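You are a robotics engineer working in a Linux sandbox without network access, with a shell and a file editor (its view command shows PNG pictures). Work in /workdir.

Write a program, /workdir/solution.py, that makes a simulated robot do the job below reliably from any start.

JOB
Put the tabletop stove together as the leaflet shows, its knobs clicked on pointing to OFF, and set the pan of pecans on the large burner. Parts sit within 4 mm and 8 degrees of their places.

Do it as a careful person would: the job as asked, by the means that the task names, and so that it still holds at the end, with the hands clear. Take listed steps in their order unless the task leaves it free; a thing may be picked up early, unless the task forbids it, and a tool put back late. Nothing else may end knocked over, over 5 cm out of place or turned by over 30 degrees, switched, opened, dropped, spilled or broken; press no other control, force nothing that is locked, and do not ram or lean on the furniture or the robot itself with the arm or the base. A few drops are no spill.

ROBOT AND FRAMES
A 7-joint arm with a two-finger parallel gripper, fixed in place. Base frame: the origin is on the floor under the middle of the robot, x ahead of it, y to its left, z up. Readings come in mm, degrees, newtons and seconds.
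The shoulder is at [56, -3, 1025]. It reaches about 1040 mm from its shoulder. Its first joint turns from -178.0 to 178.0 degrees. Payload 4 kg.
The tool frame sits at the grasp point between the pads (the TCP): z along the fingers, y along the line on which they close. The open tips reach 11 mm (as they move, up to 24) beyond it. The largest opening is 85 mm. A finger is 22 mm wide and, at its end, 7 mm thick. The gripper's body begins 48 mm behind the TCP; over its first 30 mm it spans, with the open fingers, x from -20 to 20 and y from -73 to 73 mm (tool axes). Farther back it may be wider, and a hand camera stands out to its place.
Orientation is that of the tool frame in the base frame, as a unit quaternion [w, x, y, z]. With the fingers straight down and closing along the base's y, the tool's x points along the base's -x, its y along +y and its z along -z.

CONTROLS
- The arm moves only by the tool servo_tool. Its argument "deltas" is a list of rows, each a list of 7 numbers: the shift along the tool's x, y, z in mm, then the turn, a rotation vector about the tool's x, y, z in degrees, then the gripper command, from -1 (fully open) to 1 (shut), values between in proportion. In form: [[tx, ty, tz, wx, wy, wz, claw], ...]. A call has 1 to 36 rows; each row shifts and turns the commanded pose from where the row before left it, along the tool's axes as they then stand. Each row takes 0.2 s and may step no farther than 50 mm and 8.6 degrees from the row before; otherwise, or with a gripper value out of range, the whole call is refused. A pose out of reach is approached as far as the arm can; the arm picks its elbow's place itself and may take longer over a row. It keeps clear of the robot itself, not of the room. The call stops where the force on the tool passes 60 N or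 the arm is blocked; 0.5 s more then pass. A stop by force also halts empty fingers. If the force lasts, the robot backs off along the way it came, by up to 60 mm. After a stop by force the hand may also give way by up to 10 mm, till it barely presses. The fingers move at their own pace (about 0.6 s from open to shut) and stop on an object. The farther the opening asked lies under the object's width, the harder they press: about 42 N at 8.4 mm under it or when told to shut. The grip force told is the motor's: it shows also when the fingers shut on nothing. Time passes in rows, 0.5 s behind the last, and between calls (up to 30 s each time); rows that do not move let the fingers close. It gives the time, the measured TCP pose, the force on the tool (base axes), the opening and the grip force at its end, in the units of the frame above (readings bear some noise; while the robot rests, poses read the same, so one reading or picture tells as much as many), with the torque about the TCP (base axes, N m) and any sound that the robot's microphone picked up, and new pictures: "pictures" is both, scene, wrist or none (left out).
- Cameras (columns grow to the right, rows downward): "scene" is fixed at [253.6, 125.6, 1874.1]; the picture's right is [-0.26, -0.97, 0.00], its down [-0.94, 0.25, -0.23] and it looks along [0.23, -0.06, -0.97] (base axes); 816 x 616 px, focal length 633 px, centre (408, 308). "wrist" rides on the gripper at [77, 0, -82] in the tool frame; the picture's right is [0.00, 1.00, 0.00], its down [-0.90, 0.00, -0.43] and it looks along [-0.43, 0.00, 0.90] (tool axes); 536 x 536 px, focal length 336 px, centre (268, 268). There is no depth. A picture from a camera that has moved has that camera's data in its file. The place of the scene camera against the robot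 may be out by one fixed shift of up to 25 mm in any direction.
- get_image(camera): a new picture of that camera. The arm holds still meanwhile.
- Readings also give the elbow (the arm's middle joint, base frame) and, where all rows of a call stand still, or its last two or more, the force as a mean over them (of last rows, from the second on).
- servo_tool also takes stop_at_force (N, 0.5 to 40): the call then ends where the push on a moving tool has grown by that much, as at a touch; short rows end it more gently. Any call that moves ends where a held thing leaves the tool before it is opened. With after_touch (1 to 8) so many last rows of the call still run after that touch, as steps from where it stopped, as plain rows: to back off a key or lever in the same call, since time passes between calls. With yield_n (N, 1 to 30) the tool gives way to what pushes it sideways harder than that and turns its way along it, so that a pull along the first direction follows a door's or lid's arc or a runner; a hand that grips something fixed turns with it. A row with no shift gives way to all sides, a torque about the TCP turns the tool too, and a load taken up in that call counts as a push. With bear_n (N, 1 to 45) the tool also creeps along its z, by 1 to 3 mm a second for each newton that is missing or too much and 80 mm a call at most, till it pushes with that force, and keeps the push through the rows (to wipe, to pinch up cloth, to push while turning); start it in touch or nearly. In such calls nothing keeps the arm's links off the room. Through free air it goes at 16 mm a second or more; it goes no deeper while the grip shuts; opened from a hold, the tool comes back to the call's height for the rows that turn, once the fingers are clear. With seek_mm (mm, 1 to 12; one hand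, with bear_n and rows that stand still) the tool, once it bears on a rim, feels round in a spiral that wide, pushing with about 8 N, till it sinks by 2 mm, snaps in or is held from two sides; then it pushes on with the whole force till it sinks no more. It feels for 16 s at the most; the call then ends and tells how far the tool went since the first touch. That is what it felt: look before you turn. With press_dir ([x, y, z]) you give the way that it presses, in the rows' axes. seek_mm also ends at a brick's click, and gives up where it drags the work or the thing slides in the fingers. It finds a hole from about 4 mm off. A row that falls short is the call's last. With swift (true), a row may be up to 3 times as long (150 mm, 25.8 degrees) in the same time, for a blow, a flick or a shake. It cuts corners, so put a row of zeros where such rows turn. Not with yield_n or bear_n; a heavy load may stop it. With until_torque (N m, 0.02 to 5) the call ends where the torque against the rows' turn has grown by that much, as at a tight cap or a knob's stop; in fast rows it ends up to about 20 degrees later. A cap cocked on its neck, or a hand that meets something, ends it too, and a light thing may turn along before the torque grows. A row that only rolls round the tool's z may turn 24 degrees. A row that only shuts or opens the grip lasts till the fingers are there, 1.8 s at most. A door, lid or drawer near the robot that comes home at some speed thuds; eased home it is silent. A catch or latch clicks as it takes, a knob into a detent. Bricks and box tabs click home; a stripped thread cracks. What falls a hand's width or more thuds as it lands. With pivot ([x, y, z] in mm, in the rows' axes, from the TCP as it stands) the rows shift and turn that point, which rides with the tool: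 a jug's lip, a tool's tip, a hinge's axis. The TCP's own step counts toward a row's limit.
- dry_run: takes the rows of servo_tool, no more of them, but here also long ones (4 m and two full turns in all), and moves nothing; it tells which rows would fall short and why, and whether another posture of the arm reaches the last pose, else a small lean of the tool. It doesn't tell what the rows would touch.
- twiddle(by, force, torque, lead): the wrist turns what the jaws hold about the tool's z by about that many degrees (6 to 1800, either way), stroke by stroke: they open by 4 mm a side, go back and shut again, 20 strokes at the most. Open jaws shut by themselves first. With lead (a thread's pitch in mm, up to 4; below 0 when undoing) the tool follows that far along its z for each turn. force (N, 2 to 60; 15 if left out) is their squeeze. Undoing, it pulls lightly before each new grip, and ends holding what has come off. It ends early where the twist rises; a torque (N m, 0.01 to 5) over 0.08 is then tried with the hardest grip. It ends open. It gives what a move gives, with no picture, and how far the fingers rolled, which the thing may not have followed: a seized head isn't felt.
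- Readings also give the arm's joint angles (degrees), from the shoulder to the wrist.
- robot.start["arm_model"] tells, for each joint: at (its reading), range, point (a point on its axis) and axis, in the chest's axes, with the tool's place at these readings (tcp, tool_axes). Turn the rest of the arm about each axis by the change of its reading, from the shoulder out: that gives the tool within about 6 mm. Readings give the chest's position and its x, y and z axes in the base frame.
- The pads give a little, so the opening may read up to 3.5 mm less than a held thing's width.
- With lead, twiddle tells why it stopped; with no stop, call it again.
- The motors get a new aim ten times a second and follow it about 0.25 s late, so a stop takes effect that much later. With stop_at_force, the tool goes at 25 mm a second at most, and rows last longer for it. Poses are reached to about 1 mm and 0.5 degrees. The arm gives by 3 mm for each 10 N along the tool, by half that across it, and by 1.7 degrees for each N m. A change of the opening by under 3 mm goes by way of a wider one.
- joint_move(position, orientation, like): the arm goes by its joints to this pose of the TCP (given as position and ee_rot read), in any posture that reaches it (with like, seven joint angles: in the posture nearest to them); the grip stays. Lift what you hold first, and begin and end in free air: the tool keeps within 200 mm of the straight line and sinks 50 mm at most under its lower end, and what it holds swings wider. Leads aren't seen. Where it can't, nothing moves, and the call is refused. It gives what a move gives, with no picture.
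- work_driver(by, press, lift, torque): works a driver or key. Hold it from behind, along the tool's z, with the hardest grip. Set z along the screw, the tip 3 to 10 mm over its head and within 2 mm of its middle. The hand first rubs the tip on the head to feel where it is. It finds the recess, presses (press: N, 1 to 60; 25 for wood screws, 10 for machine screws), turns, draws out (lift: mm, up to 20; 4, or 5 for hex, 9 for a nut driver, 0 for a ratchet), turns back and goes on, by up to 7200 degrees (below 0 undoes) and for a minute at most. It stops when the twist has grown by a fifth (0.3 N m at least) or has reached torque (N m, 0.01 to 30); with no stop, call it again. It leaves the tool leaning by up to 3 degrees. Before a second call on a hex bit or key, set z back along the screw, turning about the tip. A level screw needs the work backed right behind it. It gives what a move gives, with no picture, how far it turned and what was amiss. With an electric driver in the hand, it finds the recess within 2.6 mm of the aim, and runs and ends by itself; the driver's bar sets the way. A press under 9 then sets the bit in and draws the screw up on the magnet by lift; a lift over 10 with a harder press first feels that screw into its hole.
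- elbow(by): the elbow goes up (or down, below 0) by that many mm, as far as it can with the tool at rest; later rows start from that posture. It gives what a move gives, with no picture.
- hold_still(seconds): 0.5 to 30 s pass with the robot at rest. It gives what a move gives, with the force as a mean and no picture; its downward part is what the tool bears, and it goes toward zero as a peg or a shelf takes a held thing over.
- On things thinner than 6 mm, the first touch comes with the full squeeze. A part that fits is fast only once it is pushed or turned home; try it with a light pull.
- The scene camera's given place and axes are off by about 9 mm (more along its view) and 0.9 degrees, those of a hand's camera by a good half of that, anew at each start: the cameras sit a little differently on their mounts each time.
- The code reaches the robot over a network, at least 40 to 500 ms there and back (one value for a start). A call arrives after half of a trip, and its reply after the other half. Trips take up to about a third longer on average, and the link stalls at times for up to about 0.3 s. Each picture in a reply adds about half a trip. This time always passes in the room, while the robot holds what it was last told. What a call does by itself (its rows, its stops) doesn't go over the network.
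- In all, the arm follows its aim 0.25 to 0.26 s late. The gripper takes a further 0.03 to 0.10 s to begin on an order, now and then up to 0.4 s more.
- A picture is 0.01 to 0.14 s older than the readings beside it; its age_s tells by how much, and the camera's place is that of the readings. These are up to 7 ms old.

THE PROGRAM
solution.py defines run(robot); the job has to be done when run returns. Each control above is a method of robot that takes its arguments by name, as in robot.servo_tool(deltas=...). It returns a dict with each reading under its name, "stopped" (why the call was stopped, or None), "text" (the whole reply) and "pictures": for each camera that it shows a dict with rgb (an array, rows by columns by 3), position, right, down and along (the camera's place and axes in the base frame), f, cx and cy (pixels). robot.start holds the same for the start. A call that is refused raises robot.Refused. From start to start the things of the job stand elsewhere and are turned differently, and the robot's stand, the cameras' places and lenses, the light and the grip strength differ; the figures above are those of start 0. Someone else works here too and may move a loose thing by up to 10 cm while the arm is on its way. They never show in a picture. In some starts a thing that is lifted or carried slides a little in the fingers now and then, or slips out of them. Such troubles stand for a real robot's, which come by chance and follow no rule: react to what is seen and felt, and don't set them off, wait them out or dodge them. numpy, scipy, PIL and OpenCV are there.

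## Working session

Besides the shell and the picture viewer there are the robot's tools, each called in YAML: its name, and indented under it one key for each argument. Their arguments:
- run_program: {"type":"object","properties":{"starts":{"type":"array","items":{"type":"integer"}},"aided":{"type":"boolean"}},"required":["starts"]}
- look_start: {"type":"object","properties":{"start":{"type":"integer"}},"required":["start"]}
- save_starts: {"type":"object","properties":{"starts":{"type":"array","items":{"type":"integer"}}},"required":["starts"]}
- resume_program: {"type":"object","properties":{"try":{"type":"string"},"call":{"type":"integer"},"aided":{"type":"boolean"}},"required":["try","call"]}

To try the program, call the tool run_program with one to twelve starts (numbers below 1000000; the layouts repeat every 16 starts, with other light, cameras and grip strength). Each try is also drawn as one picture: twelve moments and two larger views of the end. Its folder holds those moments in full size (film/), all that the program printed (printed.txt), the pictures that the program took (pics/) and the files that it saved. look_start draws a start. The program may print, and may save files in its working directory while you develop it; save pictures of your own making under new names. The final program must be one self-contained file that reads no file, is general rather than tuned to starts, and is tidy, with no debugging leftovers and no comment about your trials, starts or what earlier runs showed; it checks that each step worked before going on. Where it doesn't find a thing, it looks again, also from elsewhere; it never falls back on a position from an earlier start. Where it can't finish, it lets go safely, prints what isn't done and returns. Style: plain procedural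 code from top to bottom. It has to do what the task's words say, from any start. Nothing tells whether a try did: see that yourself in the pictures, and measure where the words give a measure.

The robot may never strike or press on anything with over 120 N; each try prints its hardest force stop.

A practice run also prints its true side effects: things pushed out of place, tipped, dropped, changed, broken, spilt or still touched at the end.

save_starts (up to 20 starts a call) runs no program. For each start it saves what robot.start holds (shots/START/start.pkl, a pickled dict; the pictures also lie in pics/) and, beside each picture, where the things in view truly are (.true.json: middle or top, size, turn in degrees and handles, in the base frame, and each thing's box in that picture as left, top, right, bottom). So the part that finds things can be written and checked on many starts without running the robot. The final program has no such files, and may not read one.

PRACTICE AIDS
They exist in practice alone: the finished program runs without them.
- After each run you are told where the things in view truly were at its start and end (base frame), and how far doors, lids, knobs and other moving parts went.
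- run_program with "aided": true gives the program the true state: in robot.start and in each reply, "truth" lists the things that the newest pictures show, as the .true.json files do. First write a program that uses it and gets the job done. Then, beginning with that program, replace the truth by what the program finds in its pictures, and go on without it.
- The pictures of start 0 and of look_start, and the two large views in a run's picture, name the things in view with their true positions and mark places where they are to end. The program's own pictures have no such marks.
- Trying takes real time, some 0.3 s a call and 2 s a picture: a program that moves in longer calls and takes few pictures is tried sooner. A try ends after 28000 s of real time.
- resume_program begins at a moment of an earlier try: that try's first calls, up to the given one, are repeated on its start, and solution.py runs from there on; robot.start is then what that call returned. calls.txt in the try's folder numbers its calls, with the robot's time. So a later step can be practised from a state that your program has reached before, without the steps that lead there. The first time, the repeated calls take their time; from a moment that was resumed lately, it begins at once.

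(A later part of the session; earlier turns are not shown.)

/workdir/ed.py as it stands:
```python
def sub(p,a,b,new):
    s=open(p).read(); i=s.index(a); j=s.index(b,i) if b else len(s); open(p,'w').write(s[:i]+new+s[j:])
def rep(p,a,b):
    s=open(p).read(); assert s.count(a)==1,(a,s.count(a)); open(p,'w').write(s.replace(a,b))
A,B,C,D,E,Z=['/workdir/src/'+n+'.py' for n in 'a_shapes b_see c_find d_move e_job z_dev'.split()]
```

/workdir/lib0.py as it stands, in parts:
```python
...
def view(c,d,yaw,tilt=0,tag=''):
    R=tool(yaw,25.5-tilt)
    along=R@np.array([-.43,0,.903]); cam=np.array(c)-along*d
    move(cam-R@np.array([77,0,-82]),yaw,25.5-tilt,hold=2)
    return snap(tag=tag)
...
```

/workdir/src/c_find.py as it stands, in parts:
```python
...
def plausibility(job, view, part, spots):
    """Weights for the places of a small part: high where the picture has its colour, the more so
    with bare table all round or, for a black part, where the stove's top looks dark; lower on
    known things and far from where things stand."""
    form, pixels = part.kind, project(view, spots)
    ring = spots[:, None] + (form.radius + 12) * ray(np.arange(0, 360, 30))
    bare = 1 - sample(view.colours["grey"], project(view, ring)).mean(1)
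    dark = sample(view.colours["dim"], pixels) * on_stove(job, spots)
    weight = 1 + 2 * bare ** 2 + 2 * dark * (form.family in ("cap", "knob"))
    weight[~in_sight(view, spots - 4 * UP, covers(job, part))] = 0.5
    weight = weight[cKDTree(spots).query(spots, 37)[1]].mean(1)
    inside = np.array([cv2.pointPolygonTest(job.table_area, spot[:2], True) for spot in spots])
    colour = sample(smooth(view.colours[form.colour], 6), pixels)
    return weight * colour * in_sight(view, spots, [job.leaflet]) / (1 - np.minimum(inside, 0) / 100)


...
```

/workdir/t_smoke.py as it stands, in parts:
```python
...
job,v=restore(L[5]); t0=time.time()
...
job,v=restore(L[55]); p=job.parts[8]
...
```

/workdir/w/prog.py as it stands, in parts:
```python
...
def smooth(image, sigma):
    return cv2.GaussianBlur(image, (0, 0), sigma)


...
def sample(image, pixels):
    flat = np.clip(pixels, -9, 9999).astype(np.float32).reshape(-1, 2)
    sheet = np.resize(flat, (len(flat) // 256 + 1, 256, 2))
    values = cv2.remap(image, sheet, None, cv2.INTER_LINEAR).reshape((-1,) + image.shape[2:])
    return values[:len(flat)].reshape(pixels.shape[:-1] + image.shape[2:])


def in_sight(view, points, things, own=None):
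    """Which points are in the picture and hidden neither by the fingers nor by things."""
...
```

```bash
cd /workdir && cat src/d_move.py
```

```text
# ---------------------------------------------------------------- moving the arm

UPPER_ARM, FOREARM, WRIST_LENGTH = 420.0, 314.0, 309.0
WRIST_RANGE = (280.0, 705.0)
CAMERA_TILT = 25.5


def take_readings(job, reply):
    w, x, y, z = reply["ee_rot"]
    job.hand = pose(reply["position"])
    job.hand[:3, :3] = Rotation.from_quat([x, y, z, w]).as_matrix()
    job.opening, job.joints, job.elbow = reply["opening"], reply["joint angles"], reply["elbow"]
    job.heard += str(reply.get("heard") or "")
    if job.held is not None:
        job.held.pose = job.hand @ inverse(job.grip)


def azimuth(job, point):
    return np.degrees(np.arctan2(point[1] - job.shoulder[1], point[0] - job.shoulder[0]))


def hand_angles(job, hand):
    """The hand's turn from the direction of the arm, its pitch and its roll."""
    yaw, roll, pitch = Rotation.from_matrix((hand @ DOWNWARD)[:3, :3]).as_euler("ZXY", degrees=True)
    return np.array([wrap(yaw - azimuth(job, hand[:3, 3])), -pitch, roll])


def wrist_offset(job, hand):
    return hand[:3, 3] - WRIST_LENGTH * hand[:3, 2] - job.shoulder


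def wrist_angles(job, hand):
    """The last three joints' angles when the elbow is at its highest."""
    wrist = wrist_offset(job, hand)
    span = np.linalg.norm(wrist)
    cosine = (span ** 2 + FOREARM ** 2 - UPPER_ARM ** 2) / (2 * span * FOREARM)
    slope = np.degrees(np.arccos(wrist[2] / span) + np.arccos(np.clip(cosine, -1, 1)))
    forearm = pose(yaw=azimuth(job, job.shoulder + wrist)) @ twist(turn=(0, slope, 0))
    turn = forearm[:3, :3].T @ hand[:3, :3]
    return np.array([np.degrees(np.arctan2(turn[1, 2], turn[0, 2])), lean(turn),
                     np.degrees(np.arctan2(-turn[2, 1], turn[2, 0]))])


def within_reach(job, hand, span_range):
    """The hand pose, shifted to or from the shoulder until the wrist is within this range."""
    wrist = wrist_offset(job, hand)
    limits = np.sqrt(np.maximum(np.square(span_range) - wrist[2] ** 2, 200 ** 2))
    span = np.hypot(*wrist[:2])
    return pose(wrist * (1, 1, 0) * (np.clip(span, *limits) / span - 1)) @ hand


def between(job, start, end, shares):
    """Hand poses on a line, which bends in where the wrist would get out of reach.
    The hand turns the way that its last joint allows."""
    first, last = (np.concatenate([hand[:3, 3], hand_angles(job, hand)]) for hand in (start, end))
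    reach = max(WRIST_RANGE[1], *(np.linalg.norm(wrist_offset(job, hand)) for hand in (start, end)))
    return [within_reach(job, hand_pose(v[:3], azimuth(job, v) + v[3], v[4], v[5]), (0, reach))
            for v in first + np.outer(shares, last - first)]


def steps_of(path):
    steps = inverse(np.array(path[:-1])) @ np.array(path[1:])
    turns = Rotation.from_matrix(steps[:, :3, :3]).as_rotvec(degrees=True)
    return np.hstack([steps[:, :3, 3], turns])


def lose(job, part):
    """Notes that a part is no longer known to be more than somewhere near its last place."""
    part.shape, part.pose, part.sure = part.kind, pose((*part.pose[:2, 3], job.table)), False


def follow(job, path, **options):
    """Leads the hand through these poses, one to a row; tells whether it was stopped."""
    rows = [[*step, 1 - 2 * job.asked_opening / 85] for step in steps_of([job.aim] + path)]
    reply = job.robot.servo_tool(deltas=np.round(rows, 4).tolist(), **options)
    take_readings(job, reply)
    miss = steps_of([path[-1], job.hand])[0]
    stopped, pressing = reply["stopped"], np.linalg.norm(reply["contact_force"]) > 18
    short = not stopped and not pressing and np.abs(miss).max() > 8
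    halted = stopped or short or "out of reach" in reply["text"]
    job.aim = job.hand if halted else path[-1] @ twist(0.3 * miss[:3], 0.3 * miss[3:])
    if job.held is not None and job.asked_opening == 0 and not gripping(job, job.held):
        part, job.held = job.held, None
        lose(job, part)
        raise Mishap(f"the {part.shape.name} has slipped out of the fingers")
    if pressing and not stopped:
        raise Mishap("the hand presses on something")
    if short:
        raise OutOfReach("the arm has not reached its pose")
    return stopped


def gripping(job, part):
    """Whether the opening tells that the fingers have the part between them."""
    width = part.shape.width
    return max(width - 6, width / 2) < job.opening < width + 5


def move(job, target, stride=40.0):
    """Moves through free air, starting and ending gently."""
    for count in range(2, 35, 2):
        path = between(job, job.aim, target, (1 - np.cos(np.linspace(0, np.pi, count + 1))) / 2)
        sizes = np.linalg.norm(steps_of(path).reshape(-1, 2, 3), axis=2).max(0)
        if sizes[0] <= min(stride, 1.2 * count + 4) and sizes[1] <= 8.4:
            stopped = follow(job, path[1:] + [target])
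            if stopped:
                raise Mishap(f"the arm was {stopped}")
            return
    move(job, between(job, job.aim, target, [0.5])[0], stride)
    move(job, target, stride)


def feel(job, target, force, stride):
    """Moves slowly toward a pose; tells whether something was touched on the way."""
    way = steps_of([job.aim, target])[0]
    rows = max(np.linalg.norm(way[:3]) / stride, np.linalg.norm(way[3:]) / 3)
    count = int(np.clip(rows, 1, 35)) + 1
    return follow(job, between(job, job.aim, target, np.arange(1, count + 1) / count),
                  stop_at_force=force)


def set_opening(job, opening):
    job.asked_opening = opening
    follow(job, [job.aim] * 3)


@cache
def hand_points(opening):
    """Points on the hand in its own frame, set a little low to be safe."""
    points = np.vstack([skin(finger_solids(opening), 6), skin(WRIST_SOLIDS, 15)])
    points[:, 2] += 3 + 0.1 * (tip_reach(opening) - points[:, 2])
    return points


def gaps_to(points, thing, margin):
    """For the points that are not well above the thing: their distances beside its solids,
    and their depths below the tops of these. A thing on its side counts as an upright drum."""
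    form, solids, place = thing.shape, thing.shape.solids, thing.pose
    if lean(place) > 30:
        solids = np.array([drum(form.radius, -form.radius, form.radius)])
        place = pose(apply(place, UP * form.top / 2))
    local = apply(inverse(place), points)
    low = local[local[:, 2] < solids[:, 6].max() + margin][:, None]
    return side_gap(low, solids), solids[:, 6] - low[..., 2]


def room(points, things):
    """How far the points stay beside everything that is as high as they are, and the
    nearest such thing."""
    least, nearest = 100.0, None
    for thing in things:
        gaps, depths = gaps_to(points, thing, 0)
        if gaps[depths > 0].min(initial=least) < least:
            least, nearest = gaps[depths > 0].min(), thing
    return least, nearest


def rise_needed(points, things, margin):
    """How far the points must rise to clear the things by the margin."""
    return max([0.0] + [(depths[gaps < margin] + margin).max(initial=0)
                        for gaps, depths in (gaps_to(points, thing, margin) for thing in things)])


def travel(job, target):
    """Takes the hand to a pose, rising over whatever lies between."""
    body, margin = hand_points(round(max(job.opening, job.asked_opening))), 20
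    if job.held is not None:
        margin = 28
        body = np.vstack([body, apply(inverse(job.grip), skin(job.held.shape.solids, 10))])
    path = between(job, job.aim, target, np.linspace(0, 1, 40))
    rises = [rise_needed(apply(hand, body), others(job, job.held), margin) for hand in path]
    height = max([hand[2, 3] + rise for hand, rise in zip(path, rises) if rise > 0], default=0)
    if job.held is not None:
        height = max(height, target[2, 3])
    stops = [raised(hand, max(height - hand[2, 3], 0)) for hand in (job.aim, target)] + [target]
    for stop in stops:
        if np.abs(steps_of([job.aim, stop])).max() > 2:
            move(job, stop, 45 if job.held is None else 30)
        if job.table is not None and job.elbow[2] < job.table + 330:
            take_readings(job, job.robot.elbow(by=200))


def viewpoint(job, eye, yaw, pitch):
    """The hand pose that brings the camera as near to the eye point as the arm reaches."""
    hand = hand_pose((0, 0, 0), yaw, pitch)
    hand[:3, 3] = eye - (hand @ job.lens)[:3, 3]
    return within_reach(job, hand, WRIST_RANGE)


def take_view(job):
    return make_view(job, job.robot.get_image(camera="wrist")["pictures"]["wrist"])


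def look(job, eye, yaw=None, pitch=18.0):
    """Takes a picture from this point, or from higher up if the open hand needs the room."""
    job.asked_opening = 85
    hand = viewpoint(job, eye, azimuth(job, eye) if yaw is None else yaw, pitch)
    with suppress(OutOfReach):
        travel(job, raised(hand, rise_needed(apply(hand, hand_points(85)), others(job), 15)))
    return take_view(job)


def look_at(job, point, distance, turn, tilt):
    """Looks at a point from a side of it, which is turned from the far side by so much."""
    yaw = azimuth(job, point) + turn
    eye = apply(pose(point, yaw) @ twist(turn=(0, tilt, 0)), distance * UP)
    return look(job, eye, yaw, CAMERA_TILT - tilt)


# ---------------------------------------------------------------- choosing a grasp
# A grip is the pose of the hand in the frame of the part.

def wide_opening(form):
    return form.width + (26 if form is PAN else 16)


def grips_for(form, pitches):
    """Round parts are taken across, a grate by the ends of a prong, the pan by its wall."""
    tips = pose((0, 0, 10 - tip_reach(form.width)))
    if form is KNOB_BY_ENDS:
        return [pose(UP * form.top / 2, a) @ twist(turn=(roll, 0, 0)) @ tips
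                for a in range(0, 360, 10) for roll in (90, -90)]
    if form is GRATE:
        holds = [(54.5 * ray(a), a + 90 * s, 0) for a in range(0, 360, 90) for s in (1, -1)]
    elif form is PAN:
        holds = [(66.5 * ray(a), a + 90 * s, 5.5 * s) for a in range(45, 316, 15) for s in (1, -1)]
    else:
        holds = [(np.zeros(3), a, 0) for a in range(0, 360, 10)]
    grips = []
    for pitch in pitches:
        height = form.tips + (11 if form is PAN else ray(abs(pitch)) @ (10, 11, 0))
        grips += [hand_pose(at + UP * height, yaw, pitch, roll) @ tips for at, yaw, roll in holds]
    return grips


def strain(job, hand):
    """How awkward a hand pose is for the arm; above 100 it may not be reached."""
    turn, pitch, roll = np.abs(hand_angles(job, hand))
    swivel, bend, spin = np.abs(wrist_angles(job, hand))
    near, far = (np.linalg.norm(wrist_offset(job, raised(hand, rise))) for rise in (0, 100))
    beyond = max(WRIST_RANGE[0] - near, far - WRIST_RANGE[1], turn - 150, bend - 112, spin - 168,
                 wrist_angles(job, raised(hand, 100))[1] - 116)
    return (0.03 * turn + 0.3 * np.hypot(pitch, roll) + max(swivel - 80, 0)
            + 0.5 * max(25 - bend, 0) + 0.2 * max(beyond + 25, 0) + 10 * max(beyond, 0))


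def hand_room(job, part, place, grip):
    """The room round the hand while it grasps or releases the part at this place."""
    form = part.shape
    body = np.vstack([hand_points(form.width), hand_points(wide_opening(form))])
    points = apply(place @ grip, body)
    if points[:, 2].min() < job.table - 1:
        return -50.0, None
    return room(points, [thing for thing in others(job, part)
                         if not (thing.done and apart(thing.pose, place) < 10
                                 and {thing.shape.family, form.family} & {"ring", "cap"})])


def crowding(gap):
    """The cost of having only so much room."""
    return max(20 - gap, 0) + 8 * max(5 - gap, 0) + 30 * max(-gap, 0)


def best_goal(job, part, grip, goals, limit):
    """Of the (pose, cost) goals, the cheapest with this grip if it stays under the limit."""
    best = None
    for goal, cost in goals:
        if cost < limit:
            cost += strain(job, goal @ grip)
        if cost < limit:
            cost += crowding(hand_room(job, part, goal, grip)[0])
        if cost < limit:
            best, limit = goal, cost
    return best, limit


def plan_grasp(job, part, goals):
    """The grip and the goal that leave the most room for the least strain."""
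    plan, least, grips = None, np.inf, grips_for(part.shape, range(-30, 41, 10))
    options = [(strain(job, part.pose @ grip), grip) for grip in grips]
    for cost, grip in sorted(options, key=lambda option: option[0]):
        if cost < least:
            cost += crowding(hand_room(job, part, part.pose, grip)[0])
        if cost < least:
            goal, more = best_goal(job, part, grip, goals, least - cost)
            if goal is not None:
                plan, least = (grip, goal), cost + more
    return plan


def lean_left(part, place):
    """How far from upright the part is with the frame of its present shape at this place."""
    return lean(place) if part.shape is part.kind else 180 - lean(place)


def plan_righting(job, part):
    """The grip with which the hand, by pitching, can bring a fallen part nearest to upright."""
    pitches = [hand_pose((0, 0, 0), 0, pitch) for pitch in range(-50, 71, 10)]
    best, least = None, np.inf
    for grip in grips_for(part.shape, range(-100, 101, 5)):
        cost = strain(job, part.pose @ grip) + max(min(lean_left(part, hand @ inverse(grip))
                                                       for hand in pitches), 10)
        if cost < least:
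            cost += crowding(hand_room(job, part, part.pose, grip)[0])
        if cost < least:
            best, least = grip, cost
    return best


def righting_goals(job, part):
    """Poses in which the held part touches a free spot of the table; upright ones are cheap."""
    goals, spots = [], free_spots(job, part)
    for pitch in range(-54, 75, 3):
        tipped = hand_pose((0, 0, 0), 0, pitch) @ inverse(job.grip)
        tipped[:3, 3] -= (*apply(tipped, UP * part.shape.top / 2)[:2], lowest(part.shape, tipped))
        goals += [(pose(spot[:3, 3], yaw) @ tipped, cost + max(lean_left(part, tipped), 10))
                  for spot, cost in spots for yaw in range(0, 360, 20)]
    return sorted(goals, key=lambda goal: goal[1])


def seat_of(job, part):
    x = STEM_X if part.shape is KNOB else BURNER_X
    yaw = 180 if part.shape.family == "base" else 0
    return job.stove.pose @ pose((x, SIDE_Y[part.side], part.shape.seat), yaw)


def goals_for(job, part):
    """The poses in which the part is in its place, each with a cost."""
    seat, period = seat_of(job, part), part.shape.period
    if part.shape is PAN:
        return [(seat @ pose(yaw=HANDLE_HEADING + a), 0.6 * abs(a)) for a in range(-90, 91, 15)]
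    return [(seat @ pose(yaw=yaw), 0) for yaw in range(0, 360, period or 15)]


def free_spots(job, part):
    """Poses spread over the table, among the other things, where the part has room, with costs."""
    outline, things = skin(part.shape.solids, 15) * (1, 1, 0), others(job, part)
    spots, spread = [], []
    for x, y in np.mgrid[-420:421:30, -420:421:30].reshape(2, -1).T:
        middle = (part.pose[0, 3] + x, part.pose[1, 3] + y)
        inside = cv2.pointPolygonTest(job.table_area, middle, True) - min(part.shape.radius, 80)
        for yaw in range(0, 360, 90 if part.shape is PAN else 360) if inside > -10 else ():
            spot = pose((*middle, job.table), heading(part.pose) + yaw)
            gap = min(room(apply(spot, outline), things)[0], inside + 20)
            if gap > 8:
                spots.append((spot, 0.03 * np.hypot(x, y) + 0.5 * max(70 - gap, 0)))
    for spot, cost in sorted(spots, key=lambda spot: spot[1]):
        if all(np.abs(steps_of([spot, other])).max() > 50 for other, _ in spread):
            spread.append((spot, cost))
    return spread[:24]
```

```bash
cd /workdir && cat src/e_job.py; cat build.sh dbuild.sh
```

```text
# ---------------------------------------------------------------- looking round

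def rise_to(job, height):
    with suppress(OutOfReach):
        if job.aim[2, 3] < height:
            move(job, raised(job.aim, height - job.aim[2, 3]))


def face_table(job):
    """Brings the arm, elbow up and wrist in mid range, over the table in front of it."""
    hand = viewpoint(job, job.shoulder + (430, -30, 300), 0, 18)
    x, y, z, w = Rotation.from_matrix(hand[:3, :3]).as_quat().tolist()
    try:
        reply = job.robot.joint_move(position=hand[:3, 3].tolist(), orientation=[w, x, y, z],
                                     like=[0, 15, 0, 70, 0, 85, 0])
    except job.robot.Refused:
        return rise_to(job, hand[2, 3])
    take_readings(job, reply)
    job.aim = job.hand


def find_stove(job):
    """Looks down on the table in front of the robot until the stove shows."""
    for x, y in ((430, -30), (430, 280), (430, -330), (620, 0)):
        eye = job.shoulder + (x, y, 300)
        view = look(job, eye, 0)
        for level in eye[2] - np.array([520, 460, 590]):
            seen = spot_stove(job, view, level)
            if seen.score > KEPT_SHARE:
                job.stove.pose, job.stove.sure = seen.pose, True
                return
    raise Stuck("the stove was not found")


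def fit_mount(job, sights):
    """Fits the camera's place on the hand and the stove's pose to (view, points, pixels)."""
    start = job.stove.pose

    def errors(x):
        place, misses = start @ pose(x[6:9], x[9]), [x[:6] / (1, 1, 1, 0.15, 0.15, 0.15) / 4]
        for view, points, pixels in sights:
            view.camera = view.given @ twist(x[:3], x[3:6])
            misses.append((project(view, apply(place, points)) - pixels).ravel())
        return np.concatenate(misses)

    best = least_squares(errors, np.zeros(10), loss="soft_l1")
    job.mount, job.stove.pose = twist(best.x[:3], best.x[3:6]), start @ pose(best.x[6:9], best.x[9])
    return np.sqrt(np.mean(best.fun ** 2))


def calibrate(job):
    """Measures the stove from all round, and with it how the camera sits on the hand."""
    sights, error = [], np.inf
    for turn, tilt in ((0, 10), (130, 35), (0, 42), (-130, 35)):
        view = look_at(job, job.stove.pose[:3, 3], 290, turn, tilt)
        seen = stove_near(view, job.stove.pose, [], (10, 10, 10, 1, 1, 1))
        if seen.score > KEPT_SHARE:
            points = visible_edges(view, seen, [])[0]
            sights.append((view, points, project(view, apply(seen.pose, points))))
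            error = fit_mount(job, sights)
    job.calibrated = len(sights) == 4 and error < 0.8
    job.table = job.stove.pose[2, 3] - STOVE_HEIGHT


def survey(job):
    """Finds the stove, then the leaflet and the parts beside and behind it."""
    for _ in range(3):
        job.mount = np.eye(4)
        find_stove(job)
        calibrate(job)
        if job.calibrated:
            break
    else:
        raise Stuck("the stove could not be measured")
    for offset in (0, 60, -60):
        for part in job.parts:
            part.pose, part.sure = None, False
        for x, y, yaw in ((100, -320, -90), (200, 0, 0), (100, 320, 90)):
            view = look(job, job.stove.pose[:3, 3] + (x + offset, y, 420), yaw, 21)
            spot_leaflet(job, view)
            scan(job, view)
        if all(part.sure or search(job, part) for part in job.parts):
            break
    points = np.vstack([apply(thing.pose, skin(thing.shape.solids, 20)) for thing in others(job)])
    job.table_area = cv2.convexHull(points[points[:, 2] < job.table + 40, :2].astype(np.float32))


def search_views(job, part):
    """Looks over the table bit by bit, beginning where the part was last seen."""
    middle = job.stove.pose[:3, 3]
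    spots = [middle + (x, y, 300) for x in (-60, 250) for y in (-450, -150, 150, 450)]
    if part.pose is not None:
        spots.append(np.append(part.pose[:2, 3], middle[2] + 300))
        spots.sort(key=lambda spot: np.linalg.norm(spot[:2] - part.pose[:2, 3]))
    for spot in spots:
        view = look(job, spot)
        scan(job, view)
        yield view


def search(job, part):
    """Tells whether the part was found standing on the table."""
    return any(part.sure for _ in search_views(job, part))


def look_round(job, spot, distance):
    """Views of a spot from three sides; of one that is far out, from the near side."""
    sides = ((120, 28), (0, 28), (-120, 28))
    if np.hypot(*(spot - job.shoulder)[:2]) > 710:
        sides = ((38, -28), (0, -5), (-38, -28))
    return [look_at(job, spot, distance, turn, tilt) for turn, tilt in sides]


def examine(job, part):
    """Finds a part however and wherever it lies, looking at each likely place from three sides."""
    form, places, tried = part.kind, [], []
    for view in chain(search_views(job, part), search_views(job, part)):
        found = ([(99, apply(part.pose, UP * form.top / 2))] if part.sure
                 else likely_places(job, view, part))
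        places += [(score / (1 + sum(np.linalg.norm(spot - old) < 20 for old in tried)),
                    spot, view.camera[:3, 3]) for score, spot in found]
        if not places:
            continue
        _, spot, eye = max(places, key=lambda place: place[0])
        places = [place for place in places if np.linalg.norm(place[1] - spot) > 20]
        tried.append(spot)
        fit = best_lie(job, look_round(job, spot, 170 + 1.4 * form.radius), part, spot, eye)
        part.sure = fit.score > KEPT_SHARE
        if part.sure:
            part.shape, change = overturned(form) if lean(fit.pose) > 115 else (form, np.eye(4))
            part.pose = fit.pose @ change
            if lean(part.pose) < 4:
                part.pose = pose(part.pose[:3, 3], heading(part.pose))
            return
    raise Stuck(f"the {form.name} was not found")


def look_down_on(job, part, x=0, y=0):
    """Looks at a part from above; at the pan from high enough to see its handle."""
    height = 330 if part.shape is PAN else 170 + 1.4 * part.shape.radius
    return look(job, part.pose[:3, 3] + (x, y, height))


def locate(job, part):
    """Measures a part from right above; tells whether any notch, pointer or handle showed."""
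    for x, y in ((0, 0), (0, 0), (-30, 30), (30, -30), (-30, -30)):
        if not part.sure and not search(job, part):
            break
        before = part.pose
        view = look_down_on(job, part, x, y)
        scan(job, view)
        if part.sure and apart(before, part.pose) < 20:
            examined = part.shape is PAN and before[2, 3] > job.table + STOVE_HEIGHT
            if part.shape.period != 360 or examined or turn_to_mark(view, part, covers(job, part)):
                return True
    if not part.sure:
        raise Mishap(f"the {part.shape.name} could not be measured")
    return False


def next_part(job):
    return next((part for part in job.parts if not part.done), None)


def review(job):
    """Checks from above that the stove and what has been put on it are where they should be.
    The parts are not judged while a lost one may lie on top of them."""
    before = job.stove.pose
    view = look(job, before[:3, 3] + (30, 0, 360))
    seen = stove_near(view, before, covers(job, job.stove), (10, 10, FIXED, FIXED, FIXED, 3))
    if seen.score < KEPT_SHARE:
        seen = spot_stove(job, view, before[2, 3])
    if seen.score > FOUND_SHARE and np.abs(steps_of([before, seen.pose])).max() > 3:
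        job.stove.pose = seen.pose
    placed = [part for part in job.parts if part.done]
    for part in placed:
        part.pose = job.stove.pose @ inverse(before) @ part.pose
    wanted = next_part(job)
    for part in placed if wanted is None or wanted.sure else ():
        cover = COVERED_BY.get(part.shape.family)
        covered = any(other.side == part.side and other.shape.family == cover for other in placed)
        if not covered and not stands_at(view, part, covers(job, part)):
            part.done = sits_at(job, look_down_on(job, part), part, part.pose)


# ---------------------------------------------------------------- handling a part

APPROACH = 80.0
COVERED_BY = {"base": "ring", "ring": "cap", "cap": "grate", "grate": "pan"}


def stands_at(view, part, things):
    """Whether the picture shows the part where it is thought to be."""
    seen = measure(view, part, things)
    return seen.score > KEPT_SHARE and apart(seen.pose, part.pose) < 4


def pick(job, part, grip):
    """Grasps a part, looking at it from just above and again between the open fingers."""
    form, planned = part.shape, part.pose
    gap = hand_room(job, part, planned, grip)[0]
    job.asked_opening = wide_opening(form)
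    travel(job, raised(planned @ grip, APPROACH))
    scan(job, take_view(job))
    if not part.sure or np.abs(steps_of([planned, part.pose])).max() > 4:
        raise Mishap(f"the {form.name} has been moved")
    if hand_room(job, part, part.pose, grip)[0] < min(gap - 3, 3):
        raise Mishap(f"something has come too near the {form.name}")
    target = part.pose @ grip
    if feel(job, raised(target, 25), 5, 5) or feel(job, target, 5, 2.5):
        raise Mishap(f"the fingers met something on the way to the {form.name}")
    if part.doubts < 2 and not stands_at(take_view(job), part, covers(job, part)):
        part.doubts += 1
        raise Mishap(f"the {form.name} is not between the fingers")
    part.doubts = 0
    set_opening(job, 0)
    if not gripping(job, part):
        raise Mishap(f"the fingers did not close on the {form.name}")
    job.held, job.grip = part, inverse(part.pose) @ job.hand
    job.grip = job.grip @ pose((0, (inverse(job.grip) @ grip)[1, 3], 0))


def measure_held(job, view):
    """Finds how the part now lies in the fingers; tells whether it showed."""
    part, things = job.held, covers(job, job.held)
    pads = job.hand @ pose((0, 0, tip_reach(job.opening) - 6))
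    starts = [part.pose]
    for sag in range(-8, 9, 2) if part.shape is GRATE else (0,):
        slides = [pads @ twist((x, 0, z), (sag, a, 0)) @ inverse(pads) @ part.pose
                  for x in range(-12, 13, 2) for z in range(-4, 11, 2) for a in range(-18, 19, 3)]
        starts.append(best_pose(view, part, things, slides))
    slack = (4, 1, 4, 4, 4, 3) if part.shape is GRATE else (4, 1, 4, 1.5, 4, FIXED)
    frame = inverse(part.pose) @ pads
    fit = best_fit(view, part.shape, starts, things, slack, (5, 3, 2, 1.5), frame)
    if fit.score < KEPT_SHARE:
        return False
    if part.shape is KNOB:
        turn_to_mark(view, fit, things)
    part.pose, job.grip = fit.pose, inverse(fit.pose) @ job.hand
    return True


def bring_above(job, goal):
    """Holds the part level right above its goal, allowing for any slide in the fingers.
    The pan sags a little and rights itself when it is set down."""
    part = job.held
    above = raised(goal, part.shape.entry + 22)
    for _ in range(3):
        travel(job, above @ job.grip)
        if part.shape is not PAN and not measure_held(job, take_view(job)):
            raise Mishap(f"the {part.shape.name} does not lie right in the fingers")
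        if np.abs(steps_of([part.pose, above])).max() < 4:
            break
    if hand_room(job, part, goal, job.grip)[0] < 0.5 or strain(job, goal @ job.grip) > 150:
        raise Mishap(f"the {part.shape.name} has slid too far in the fingers")
    move(job, raised(goal, part.shape.entry + 8) @ job.grip)


def lower(job, goal):
    """Lowers the held part until it bears; tells whether it has gone home."""
    part, form, job.heard = job.held, job.held.shape, ""
    feel(job, raised(goal, -8) @ job.grip, 6 if form.period == 0 else 9, 1.6)
    if form is not KNOB:
        return part.pose[2, 3] - goal[2, 3] < (form.entry if form is PAN else 3.5)
    if "snap" not in job.heard:
        feel(job, raised(job.aim, -8), 14, 0.7)
    return "snap" in job.heard


def centre_pan(job, goal):
    """Slides the pan, once the grate bears it, by what it has come down off the middle."""
    pan = job.held
    seen = measure(take_view(job), new_thing(PAN, goal), covers(job, pan))
    if seen.score > KEPT_SHARE and apart(seen.pose, goal) > 1:
        job.grip = inverse(seen.pose) @ job.hand
        feel(job, pose(goal[:3, 3] - seen.pose[:3, 3]) @ job.aim, 8, 0.5)


def release(job, way=UP):
    """Lets the part go and draws the hand away."""
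    part, job.held = job.held, None
    set_opening(job, wide_opening(part.shape))
    move(job, pose(APPROACH * way) @ job.aim)


def sits_at(job, view, part, goal):
    """Measures a part that has been let go; tells whether it is at its goal."""
    form, things = part.shape, covers(job, part)
    tilt = 1 if form is PAN else 4
    slack = (4, 4, 4, tilt, tilt, 4 if form.large else FIXED)
    starts = [goal, part.pose, best_pose(view, new_thing(form, goal), things, shifted(goal, 14, 2))]
    fit = best_fit(view, form, starts, things, slack, (5, 3, 2, 1.5))
    part.sure = fit.score > KEPT_SHARE
    if not part.sure or (form is KNOB and not turn_to_mark(view, fit, things)):
        return False
    part.pose = fit.pose
    miss = steps_of([place @ pose(UP * form.level) for place in (goal, fit.pose)])[0]
    return np.linalg.norm(miss[:3]) < 2.8 and np.abs(miss[3:5 if form is PAN else 6]).max() < 5


def set_aside(job, goal=None):
    """Puts what the hand holds down on a free spot of the table, as upright as it can."""
    part = job.held
    if goal is None:
        goals = free_spots(job, part) if part.shape.large else righting_goals(job, part)
        goal = best_goal(job, part, job.grip, goals, 250)[0]
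    if goal is None:
        raise Stuck(f"there is no room to put the {part.shape.name} down")
    travel(job, raised(goal, 30) @ job.grip)
    feel(job, raised(goal, -10) @ job.grip, 5, 2)
    release(job, -job.aim[:3, 2])
    part.pose, part.sure = goal, True
    if lean_left(part, goal) > 5:
        lose(job, part)


def move_aside(job, part):
    """Moves a loose part to a free spot of the table."""
    plan = plan_grasp(job, part, free_spots(job, part))
    if plan is None or hand_room(job, part, part.pose, plan[0])[0] < 0:
        raise Mishap(f"the {part.shape.name} cannot be moved aside")
    pick(job, part, plan[0])
    set_aside(job, plan[1])


def take_nearer_twin(job, part):
    """Grates and knobs are alike: lets the one that lies nearer go to this side."""
    seat = seat_of(job, part)
    for twin in job.parts:
        if (twin.shape is part.shape and twin.sure and part.sure and not twin.done
                and apart(twin.pose, seat) < apart(part.pose, seat)):
            part.pose, twin.pose = twin.pose, part.pose


def make_room(job, part, grip):
    """Checks that the part can be taken with this grip; first moves any loose part in its way.
    To get a knob out from between the bars of a grate, that grate is taken off again."""
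    loose = [other for other in job.parts if other is not part and other.sure and not other.done]
    cage = [other for other in job.parts if other.done and other.shape is GRATE
            and part.kind is KNOB and apart(other.pose, part.pose) < 115]
    gap, blocker = room(apply(part.pose, skin(part.shape.solids, 6)) + UP * 8, loose + cage)
    if gap > -3 or lean(part.pose) > 4:
        gap, blocker = hand_room(job, part, part.pose, grip)
    if gap < 2 and cage:
        cage[0].done = False
        move_aside(job, cage[0])
        examine(job, part)
        pick_up_fallen(job, part)
        raise Mishap("a knob had fallen into a grate")
    if gap < 2 and any(blocker is other for other in loose):
        locate(job, blocker)
        move_aside(job, blocker)
        raise Mishap(f"the {blocker.shape.name} lay in the way of the {part.shape.name}")
    if gap < -3 or strain(job, part.pose @ grip) > 200:
        raise Mishap(f"the {part.shape.name} cannot be reached")


def pick_up_fallen(job, part):
    """Moves a part to a free spot of the table, tipping it as far toward upright as it can.
    A knob that has rolled against something is taken by its ends."""
    grip = plan_righting(job, part)
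    if part.shape is KNOB and lean(part.pose) > 45 and hand_room(job, part, part.pose, grip)[0] < 2:
        part.shape = KNOB_BY_ENDS
        grip = plan_righting(job, part)
    make_room(job, part, grip)
    pick(job, part, grip)
    set_aside(job)


def stand_up(job, part):
    """Examines a part and, while it lies on its side or upside down, tips it toward upright."""
    for _ in range(4):
        examine(job, part)
        if lean_left(part, part.pose) < 45:
            return
        pick_up_fallen(job, part)
    raise Mishap(f"the {part.shape.name} does not stand up")


def put_in_place(job, part):
    """Takes a part from where it lies to its place and checks that it sits there."""
    form = part.kind
    if part.tries == 1:
        take_nearer_twin(job, part)
    elif not (form.large and (part.sure or search(job, part))):
        stand_up(job, part)
    if not locate(job, part):
        move_aside(job, part)
        raise Mishap(f"it did not show which way the {form.name} was turned")
    grip, goal = plan_grasp(job, part, goals_for(job, part))
    make_room(job, part, grip)
    pick(job, part, grip)
    for _ in range(3):
        bring_above(job, goal)
        if lower(job, goal):
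            break
    else:
        raise Mishap(f"the {form.name} does not go home")
    if form is PAN:
        centre_pan(job, goal)
    release(job)
    part.done = (sits_at(job, take_view(job), part, goal)
                 or sits_at(job, look_down_on(job, part), part, goal))
    if not part.done:
        raise Mishap(f"the {form.name} does not sit right")


def free_hand(job):
    """Sets down whatever is held, lifts the open hand clear and untwists the arm."""
    if job.held is not None:
        set_aside(job)
    if job.asked_opening == 0:
        set_opening(job, min(job.opening + 20, 85))
    if job.table is not None:
        rise_to(job, job.table + 170)
        if abs(job.joints[2]) > 50 or abs(job.joints[4]) > 90 or job.joints[5] < 0:
            rise_to(job, job.table + 340)
            face_table(job)


# ---------------------------------------------------------------- the job

def new_job(robot):
    """hand, aim: the measured and the commanded pose of the tool; lens: the camera's given pose
    on it; mount: the correction to that; table: the height of the table's top."""
    start = robot.start
    job = SimpleNamespace(robot=robot, held=None, grip=None, heard="", asked_opening=85,
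                          table=None, mount=np.eye(4), calibrated=False, wood_warmth=None,
                          stove=new_thing(STOVE), leaflet=new_thing(LEAFLET),
                          parts=[new_thing(form, side=side) for form, side in STEPS])
    take_readings(job, start)
    job.aim = job.hand
    job.shoulder = np.add(start["chest position"], (*start["arm_model"]["point"][0][:2], 0))
    job.lens = inverse(job.hand) @ camera_pose(start["pictures"]["wrist"])
    return job


def assemble(job):
    """Puts the parts in place in the leaflet's order, beginning a step again if it goes wrong."""
    for _ in range(60):
        try:
            free_hand(job)
            review(job)
            part = next_part(job)
            if part is None:
                return
            part.tries += 1
            if part.tries > 12:
                raise Stuck(f"the {part.shape.name} could not be put in its place")
            put_in_place(job, part)
        except (Mishap, job.robot.Refused) as mishap:
            print(f"Again: {mishap}.")
    raise Stuck("too much went wrong")


def let_go(job):
    """Leaves the hand empty and clear; if there is no free spot, sets things down where it is."""
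    try:
        free_hand(job)
    except (Stuck, Mishap):
        if job.held is not None:
            feel(job, raised(job.aim, job.table - 10 - job.held.pose[2, 3]), 7, 4)
            release(job)


def run(robot):
    job = new_job(robot)
    try:
        face_table(job)
        survey(job)
        assemble(job)
        print("The stove is together and the pan stands on the large burner.")
    except (Stuck, Mishap, robot.Refused) as trouble:
        print(f"Stopped: {trouble}.")
        with suppress(Mishap, robot.Refused):
            let_go(job)
        print("Not in place:", ", ".join(part.shape.name for part in job.parts if not part.done))
#!/bin/bash
# usage: build.sh [final]
cd /workdir
cat src/[a-y]_*.py > w/prog.py
if [ "$1" = final ]; then cp w/prog.py solution.py; else cat w/prog.py src/z_dev.py > solution.py; fi
python3 -m py_compile solution.py && wc -l w/prog.py
#!/bin/bash
cd /workdir; ./build.sh; for f in "$@"; do cat dev/$f.py >> solution.py; done; python3 -m py_compile solution.py
```

```bash
cd /workdir && python - <<'EOF'
from ed import *
rep(C,"""    colour = sample(smooth(view.colours[form.colour], 6), pixels)
    return weight * colour * in_sight(view, spots, [job.leaflet]) / (1 - np.minimum(inside, 0) / 100)
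""","""    weight *= sample(smooth(view.colours[form.colour], 6), pixels)
    return weight * in_sight(view, spots, [job.leaflet]) / (1 - np.minimum(inside, 0) / 100)
""")
EOF
./build.sh; cat t_smoke.py | head -40; timeout 550 python t_smoke.py 2>&1 | tail -20; cat dev/injcage.py
```

```text
1688 w/prog.py
from tlib import *
L=load('runs/019_start10')['views']
job,v=restore(L[5]); t0=time.time()
for i in (5,6,7):
    j,v=restore(L[i]); scan(job,v)
print([ (p.shape.name, None if p.pose is None else compare(p,L[i]['truth'])) for p in job.parts], time.time()-t0)
for i,e in enumerate(L[:62]):
    job,v=restore(e)
    if e['caller'][0]=='bring_above': print(i,measure_held(job,v),end=' ')
    if e['caller'][0]=='put_in_place':
        p=next(p for p in job.parts if not p.done); print(i,sits_at(job,v,p,p.pose),end=' ')
job,v=restore(L[55]); p=job.parts[8]
print(len(free_spots(job,p)), len(free_spots(job,job.parts[10])))
print(plan_righting(job,p) is not None)
job.grip=grips_for(KNOB,[0])[0]; print(len(righting_goals(job,p)))
[('large burner base', array([   0.33,    0.24,    0.12, -171.  ])), ('small burner base', array([  -0.3 ,   -0.25,    0.12, -174.  ])), ('large flame ring', array([ 0.85, -0.59,  0.12,  0.  ])), ('small flame ring', array([0.79, 0.45, 0.12, 0.  ])), ('large burner cap', array([ 0.51, -0.03,  0.12,  0.  ])), ('small burner cap', array([0.8 , 0.21, 0.12, 0.  ])), ('grate', array([0.49, 0.84, 0.12, 0.11])), ('grate', array([0.77, 0.42, 0.12, 0.01])), ('knob', array([-0.72, -0.04,  0.12, 61.  ])), ('knob', array([ 0.73,  0.16,  0.12, 23.  ])), ('pan', array([ 1.13, -0.66,  0.12,  0.61]))] 12.048333168029785
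11 True 12 True 16 True 17 True 28 True 29 True 33 True 34 True 38 True 39 True 43 True 44 True 48 True 49 True 53 True 54 True 58 True 59 True 60 True 24 24
True
18576

# ---- experiment: drop parts in odd attitudes, then let the ordinary recovery run
_put = put_in_place
_D.rng = None
def put_in_place(job, part):
    if _D.rng is None:
        _D.rng = np.random.default_rng(int(abs(job.stove.pose[0, 3]) * 100000) % 1000003)
    rng, form = _D.rng, part.kind
    if part.tries > 1 or rng.random() > SHARE.get(form.family, 0.5):
        return _put(job, part)
    locate(job, part)
    mode = rng.choice(['flip', 'side', 'stove', 'near', 'edge'], p=[0, 0, 1, 0, 0])
    if form is GRATE: mode = rng.choice(['stove', 'edge'])
    if form is PAN: mode = 'stove'
    gs = grips_for(form, [-35] if mode == 'flip' else [0])
    grip = min(gs, key=lambda g: strain(job, part.pose @ g) + crowding(hand_room(job, part, part.pose, g)[0]))
    if hand_room(job, part, part.pose, grip)[0] < 2 or strain(job, part.pose @ grip) > 80:
        return _put(job, part)
    pick(job, part, grip)
    spots = free_spots(job, part)
    at = spots[rng.integers(min(len(spots), 10))][0][:3, 3] if spots else part.pose[:3, 3]
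    pitch = {'flip': 73, 'side': rng.uniform(55, 73)}.get(mode, rng.uniform(0, 25) * (form is not PAN))
    if mode == 'stove':
        at = apply(job.stove.pose, (rng.uniform(-30, 100), rng.uniform(-160, 160), 0))
        if form is PAN: at = apply(job.stove.pose, (rng.uniform(20, 90), rng.uniform(40, 130), 0))
    if mode == 'edge':
        at = apply(job.stove.pose, (rng.uniform(-20, 100), rng.choice([-1, 1]) * rng.uniform(185, 215), 0))
    if mode == 'near':
        o = [p for p in job.parts if p is not part and p.sure and not p.done and p.shape is not PAN]
        if o:
            o = o[rng.integers(len(o))]
            d = unit((job.stove.pose[:3, 3] + (100, 0, 0) - o.pose[:3, 3]) * (1, 1, 0))
            at = o.pose[:3, 3] + d * (min(o.shape.radius, 79) + .3 * form.radius)
    best = None
    for turn in range(-150, 151, 15):
        hand = hand_pose(at, azimuth(job, at) + turn, pitch, hand_angles(job, job.hand)[2] * (form is PAN))
        hand[:2, 3] += at[:2] - (hand @ inverse(job.grip))[:2, 3]
        body = np.vstack([hand_points(wide_opening(form)), apply(inverse(job.grip), skin(form.solids, 10))])
        pts = apply(hand, body)
        up = max(rise_needed(pts, others(job, part), 12), job.table + 20 - pts[:, 2].min()) + (15 if mode in ('stove', 'edge') and form is not PAN else 0)
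        hand = raised(hand, up)
        c = up + strain(job, hand)
        if best is None or c < best[0]: best = c, hand
    hand = best[1]
    travel(job, hand)
    job.held = None
    set_opening(job, wide_opening(form) + 10 if form is PAN else 85)
    move(job, raised(job.aim, 70))
    lose(job, part)
    look(job, np.append(at[:2], job.table + 366))
    T = [t for t in _D.views[-1]['truth'] if t['name'].endswith(form.name)]
    print('DROP', mode, form.name, 'v', len(_D.views) - 1, 'pitch', round(pitch), 'at', at.round(), [(t['centre'], t['tilt']) for t in T])
    raise Mishap('dropped')
SHARE = dict(pan=0.0, grate=0.0, base=0, ring=0, cap=0, knob=1.0)
```

```bash
cd /workdir && ./dbuild.sh injcage
```

```text
1688 w/prog.py
```

run_program:
  starts: [412,413,414,415,416,417]
  aided: true

```text
start 412: the program ran to its end; ended at 1705 s after 583 calls; force stops 0; side effects: none; picture: runs/036_start412/film.png
truly, at the start (base frame, mm): tabletop stove middle [416.0, -65.0, 787.0], turned -90.0 degrees; large burner base middle [411.0, 226.0, 753.0], turned -98.0 degrees; large flame ring middle [396.0, 362.0, 749.0], turned 15.0 degrees; large burner cap middle [287.0, 322.0, 747.0], turned 163.0 degrees; burner grate middle [567.0, 305.0, 769.0], turned -174.0 degrees; small burner base middle [408.0, -384.0, 753.0], turned -3.0 degrees; small flame ring middle [380.0, -472.0, 749.0], turned -96.0 degrees; small burner cap middle [332.0, -551.0, 747.0], turned -163.0 degrees; burner grate middle [577.0, -465.0, 769.0], turned 41.0 degrees; pecan pan middle [675.0, -168.0, 781.0], turned 88.0 degrees; stove knob middle [271.0, 191.0, 752.0], turned 84.0 degrees; stove knob middle [300.0, -373.0, 752.0], turned -76.0 degrees
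truly, at the end (base frame, mm): tabletop stove middle [416.0, -65.0, 787.0], turned -90.0 degrees; burner grate middle [456.0, 35.0, 835.0], turned -180.0 degrees; small burner base middle [457.0, -165.0, 819.0], turned -89.0 degrees; small flame ring middle [457.0, -165.0, 835.0], turned -50.0 degrees; small burner cap middle [456.0, -165.0, 845.0], turned -118.0 degrees; burner grate middle [457.0, -165.0, 835.0], turned 0.0 degrees; pecan pan middle [483.0, 86.0, 905.0], turned 60.0 degrees; stove knob middle [320.0, -165.0, 821.0], turned -89.0 degrees; stove knob middle [318.0, 35.0, 821.0], turned -89.0 degrees
DROP stove knob v 61 pitch 19 at [439.  -7. 806.] [([271.0, 191.0, 752.0], 0), ([410.0, -9.0, 818.0], 180)]
Again: dropped.
Again: a knob had fallen into a grate.
Again: the grate has slipped out of the fingers.
DROP stove knob v 107 pitch 25 at [428.  11. 806.] [([409.0, -20.0, 818.0], 180), ([318.0, 35.0, 821.0], 0)]
Again: dropped.
Again: the knob is not between the fingers.
Again: the knob is not between the fingers.
Again: a knob had fallen into a grate.
The stove is together and the pan stands on the large burner.
calls 583 views 187 sim time 1705.2 cpu 327

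start 413: the program ran to its end; ended at 1472 s after 477 calls; force stops 0; side effects: none; picture: runs/036_start413/film.png
truly, at the start (base frame, mm): tabletop stove middle [580.0, -25.0, 787.0], turned -90.0 degrees; large burner base middle [558.0, 279.0, 753.0], turned -95.0 degrees; large flame ring middle [573.0, 378.0, 749.0], turned -10.0 degrees; large burner cap middle [453.0, 273.0, 747.0], turned -97.0 degrees; burner grate middle [713.0, 298.0, 769.0], turned -82.0 degrees; small burner base middle [596.0, -326.0, 753.0], turned -130.0 degrees; small flame ring middle [552.0, -423.0, 749.0], turned 13.0 degrees; small burner cap middle [451.0, -338.0, 747.0], turned -38.0 degrees; burner grate middle [795.0, -363.0, 769.0], turned 167.0 degrees; pecan pan middle [898.0, -146.0, 781.0], turned -18.0 degrees; stove knob middle [486.0, 379.0, 752.0], turned -166.0 degrees; stove knob middle [470.0, -267.0, 752.0], turned -77.0 degrees
truly, at the end (base frame, mm): tabletop stove middle [580.0, -25.0, 787.0], turned -90.0 degrees; burner grate middle [620.0, 76.0, 835.0], turned 90.0 degrees; small burner base middle [620.0, -125.0, 819.0], turned -90.0 degrees; small flame ring middle [620.0, -124.0, 835.0], turned 43.0 degrees; small burner cap middle [620.0, -125.0, 845.0], turned 7.0 degrees; burner grate middle [620.0, -125.0, 835.0], turned 90.0 degrees; pecan pan middle [645.0, 126.0, 905.0], turned 64.0 degrees; stove knob middle [483.0, -125.0, 821.0], turned -90.0 degrees; stove knob middle [483.0, 75.0, 821.0], turned -90.0 degrees
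DROP stove knob v 61 pitch 1 at [652.  97. 806.] [([486.0, 379.0, 752.0], 0), ([673.0, 110.0, 826.0], 131)]
Again: dropped.
Again: a knob had fallen into a grate.
DROP stove knob v 101 pitch 4 at [ 583. -174.  806.] [([569.0, -138.0, 818.0], 180), ([483.0, 75.0, 821.0], 0)]
Again: dropped.
Again: a knob had fallen into a grate.
Again: the grate has slipped out of the fingers.
Again: the knob has slipped out of the fingers.
Again: the pan has been moved.
The stove is together and the pan stands on the large burner.
calls 477 views 154 sim time 1471.2 cpu 236

start 414: the program ran to its end; ended at 1542 s after 538 calls; force stops 0; side effects: none; picture: runs/036_start414/film.png
truly, at the start (base frame, mm): tabletop stove middle [480.0, 25.0, 787.0], turned -90.0 degrees; large burner base middle [438.0, 302.0, 753.0], turned -85.0 degrees; large flame ring middle [461.0, 507.0, 749.0], turned -14.0 degrees; large burner cap middle [327.0, 482.0, 747.0], turned 160.0 degrees; burner grate middle [639.0, 383.0, 769.0], turned 163.0 degrees; small burner base middle [511.0, -267.0, 753.0], turned -177.0 degrees; small flame ring middle [425.0, -414.0, 749.0], turned -3.0 degrees; small burner cap middle [542.0, -463.0, 747.0], turned -100.0 degrees; burner grate middle [675.0, -302.0, 769.0], turned 19.0 degrees; pecan pan middle [743.0, -55.0, 781.0], turned -89.0 degrees; stove knob middle [460.0, 428.0, 752.0], turned -116.0 degrees; stove knob middle [357.0, -426.0, 752.0], turned 15.0 degrees; stove leaflet middle [854.0, 328.0, 873.0], turned -89.0 degrees
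truly, at the end (base frame, mm): tabletop stove middle [480.0, 25.0, 787.0], turned -90.0 degrees; burner grate middle [521.0, 124.0, 835.0], turned 180.0 degrees; small burner base middle [521.0, -75.0, 819.0], turned -89.0 degrees; small flame ring middle [521.0, -75.0, 835.0], turned 27.0 degrees; small burner cap middle [521.0, -75.0, 845.0], turned -70.0 degrees; burner grate middle [520.0, -75.0, 835.0], turned 0.0 degrees; pecan pan middle [550.0, 176.0, 905.0], turned 60.0 degrees; stove knob middle [383.0, -75.0, 821.0], turned -90.0 degrees; stove knob middle [383.0, 125.0, 821.0], turned -90.0 degrees
DROP stove knob v 60 pitch 10 at [ 578. -126.  806.] [([460.0, 428.0, 752.0], 0), ([552.0, -104.0, 825.0], 141)]
Again: dropped.
Again: the knob is not between the fingers.
Again: the knob is not between the fingers.
Again: a knob had fallen into a grate.
DROP stove knob v 131 pitch 19 at [ 499. -127.  806.] [([479.0, -122.0, 825.0], 90), ([383.0, 125.0, 821.0], 0)]
Again: dropped.
Again: a knob had fallen into a grate.
The stove is together and the pan stands on the large burner.
calls 538 views 174 sim time 1541.8 cpu 288

start 415: the program ran to its end; ended at 1126 s after 409 calls; force stops 0; side effects: none; picture: runs/036_start415/film.png
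truly, at the start (base frame, mm): tabletop stove middle [425.0, -68.0, 787.0], turned -91.0 degrees; large burner base middle [404.0, 206.0, 753.0], turned -95.0 degrees; large flame ring middle [440.0, 361.0, 749.0], turned 86.0 degrees; large burner cap middle [356.0, 317.0, 747.0], turned 100.0 degrees; burner grate middle [598.0, 309.0, 769.0], turned 45.0 degrees; small burner base middle [314.0, -445.0, 753.0], turned -180.0 degrees; small flame ring middle [520.0, -482.0, 749.0], turned 29.0 degrees; small burner cap middle [431.0, -431.0, 747.0], turned -164.0 degrees; burner grate middle [677.0, -437.0, 769.0], turned 92.0 degrees; pecan pan middle [724.0, -217.0, 781.0], turned 5.0 degrees; stove knob middle [285.0, 208.0, 752.0], turned -71.0 degrees; stove knob middle [530.0, -333.0, 752.0], turned -29.0 degrees; stove leaflet middle [827.0, 196.0, 873.0], turned -89.0 degrees
truly, at the end (base frame, mm): tabletop stove middle [425.0, -68.0, 787.0], turned -91.0 degrees; burner grate middle [467.0, 32.0, 835.0], turned -1.0 degrees; small burner base middle [463.0, -169.0, 819.0], turned -91.0 degrees; small flame ring middle [463.0, -169.0, 835.0], turned 58.0 degrees; small burner cap middle [463.0, -169.0, 845.0], turned -136.0 degrees; burner grate middle [463.0, -168.0, 835.0], turned 89.0 degrees; pecan pan middle [499.0, 79.0, 905.0], turned 57.0 degrees; stove knob middle [326.0, -165.0, 821.0], turned -91.0 degrees; stove knob middle [331.0, 35.0, 821.0], turned -91.0 degrees
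DROP stove knob v 60 pitch 14 at [ 516. -105.  806.] [([285.0, 208.0, 752.0], 0), ([515.0, -115.0, 825.0], 90)]
Again: dropped.
Again: a knob had fallen into a grate.
DROP stove knob v 94 pitch 16 at [455. -99. 806.] [([413.0, -153.0, 828.0], 25), ([331.0, 35.0, 821.0], 0)]
Again: dropped.
Again: a knob had fallen into a grate.
The stove is together and the pan stands on the large burner.
calls 409 views 132 sim time 1125.9 cpu 192

start 416: the program ran to its end; ended at 1780 s after 552 calls; force stops 0; side effects: none; picture: runs/036_start416/film.png
truly, at the start (base frame, mm): tabletop stove middle [514.0, -40.0, 787.0], turned -89.0 degrees; large burner base middle [515.0, 293.0, 753.0], turned 166.0 degrees; large flame ring middle [430.0, 454.0, 749.0], turned -32.0 degrees; large burner cap middle [409.0, 253.0, 747.0], turned -94.0 degrees; burner grate middle [673.0, 329.0, 769.0], turned 9.0 degrees; small burner base middle [527.0, -433.0, 753.0], turned -100.0 degrees; small flame ring middle [389.0, -386.0, 749.0], turned 99.0 degrees; small burner cap middle [625.0, -354.0, 747.0], turned -83.0 degrees; burner grate middle [793.0, -379.0, 769.0], turned -55.0 degrees; pecan pan middle [794.0, -107.0, 781.0], turned 93.0 degrees; stove knob middle [514.0, 430.0, 752.0], turned 18.0 degrees; stove knob middle [472.0, -350.0, 752.0], turned 89.0 degrees
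truly, at the end (base frame, mm): tabletop stove middle [514.0, -40.0, 787.0], turned -89.0 degrees; large burner base middle [554.0, 60.0, 819.0], turned -90.0 degrees; large burner cap middle [553.0, 60.0, 845.0], turned 177.0 degrees; burner grate middle [554.0, 61.0, 835.0], turned -89.0 degrees; small burner base middle [556.0, -140.0, 819.0], turned -88.0 degrees; small burner cap middle [555.0, -139.0, 845.0], turned -66.0 degrees; burner grate middle [555.0, -139.0, 835.0], turned -89.0 degrees; pecan pan middle [794.0, -107.0, 781.0], turned 93.0 degrees; stove knob middle [489.0, 60.0, 876.0], turned -23.0 degrees; stove knob middle [416.0, 58.0, 821.0], turned -89.0 degrees
Again: the large burner cap is not between the fingers.
DROP stove knob v 108 pitch 13 at [ 533. -105.  807.] [([514.0, 430.0, 752.0], 0), ([536.0, -96.0, 824.0], 21)]
Again: dropped.
Again: a knob had fallen into a grate.
DROP stove knob v 143 pitch 8 at [486.  59. 807.] [([489.0, 60.0, 876.0], 0), ([416.0, 58.0, 821.0], 0)]
Again: dropped.
Stopped: the knob was not found.
Not in place: knob, pan
calls 552 views 217 sim time 1779.9 cpu 392

start 417: the program ran to its end; ended at 1528 s after 513 calls; force stops 0; side effects: none; picture: runs/036_start417/film.png
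truly, at the start (base frame, mm): tabletop stove middle [513.0, -68.0, 787.0], turned -89.0 degrees; large burner base middle [521.0, 200.0, 753.0], turned -101.0 degrees; large flame ring middle [503.0, 400.0, 749.0], turned 149.0 degrees; large burner cap middle [436.0, 305.0, 747.0], turned -100.0 degrees; burner grate middle [726.0, 252.0, 769.0], turned -78.0 degrees; small burner base middle [448.0, -348.0, 753.0], turned -92.0 degrees; small flame ring middle [403.0, -517.0, 749.0], turned 147.0 degrees; small burner cap middle [538.0, -342.0, 747.0], turned -81.0 degrees; burner grate middle [560.0, -511.0, 769.0], turned 30.0 degrees; pecan pan middle [789.0, -164.0, 781.0], turned -90.0 degrees; stove knob middle [432.0, 219.0, 752.0], turned -172.0 degrees; stove knob middle [611.0, -348.0, 752.0], turned -112.0 degrees
truly, at the end (base frame, mm): tabletop stove middle [513.0, -68.0, 787.0], turned -89.0 degrees; burner grate middle [553.0, 33.0, 835.0], turned -180.0 degrees; small burner base middle [554.0, -168.0, 819.0], turned -89.0 degrees; small flame ring middle [554.0, -167.0, 835.0], turned 163.0 degrees; small burner cap middle [555.0, -167.0, 845.0], turned -50.0 degrees; burner grate middle [555.0, -167.0, 835.0], turned 1.0 degrees; pecan pan middle [579.0, 82.0, 905.0], turned 63.0 degrees; stove knob middle [417.0, -169.0, 821.0], turned -90.0 degrees; stove knob middle [415.0, 31.0, 821.0], turned -89.0 degrees
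Again: the fingers met something on the way to the grate.
DROP stove knob v 64 pitch 4 at [505. -55. 806.] [([432.0, 219.0, 752.0], 0), ([499.0, -71.0, 818.0], 180)]
Again: dropped.
Again: a knob had fallen into a grate.
DROP stove knob v 104 pitch 12 at [ 511. -162.  806.] [([504.0, -123.0, 818.0], 180), ([415.0, 31.0, 821.0], 0)]
Again: dropped.
Again: the knob is not between the fingers.
Again: a knob had fallen into a grate.
The stove is together and the pan stands on the large burner.
calls 513 views 166 sim time 1527.9 cpu 282
```

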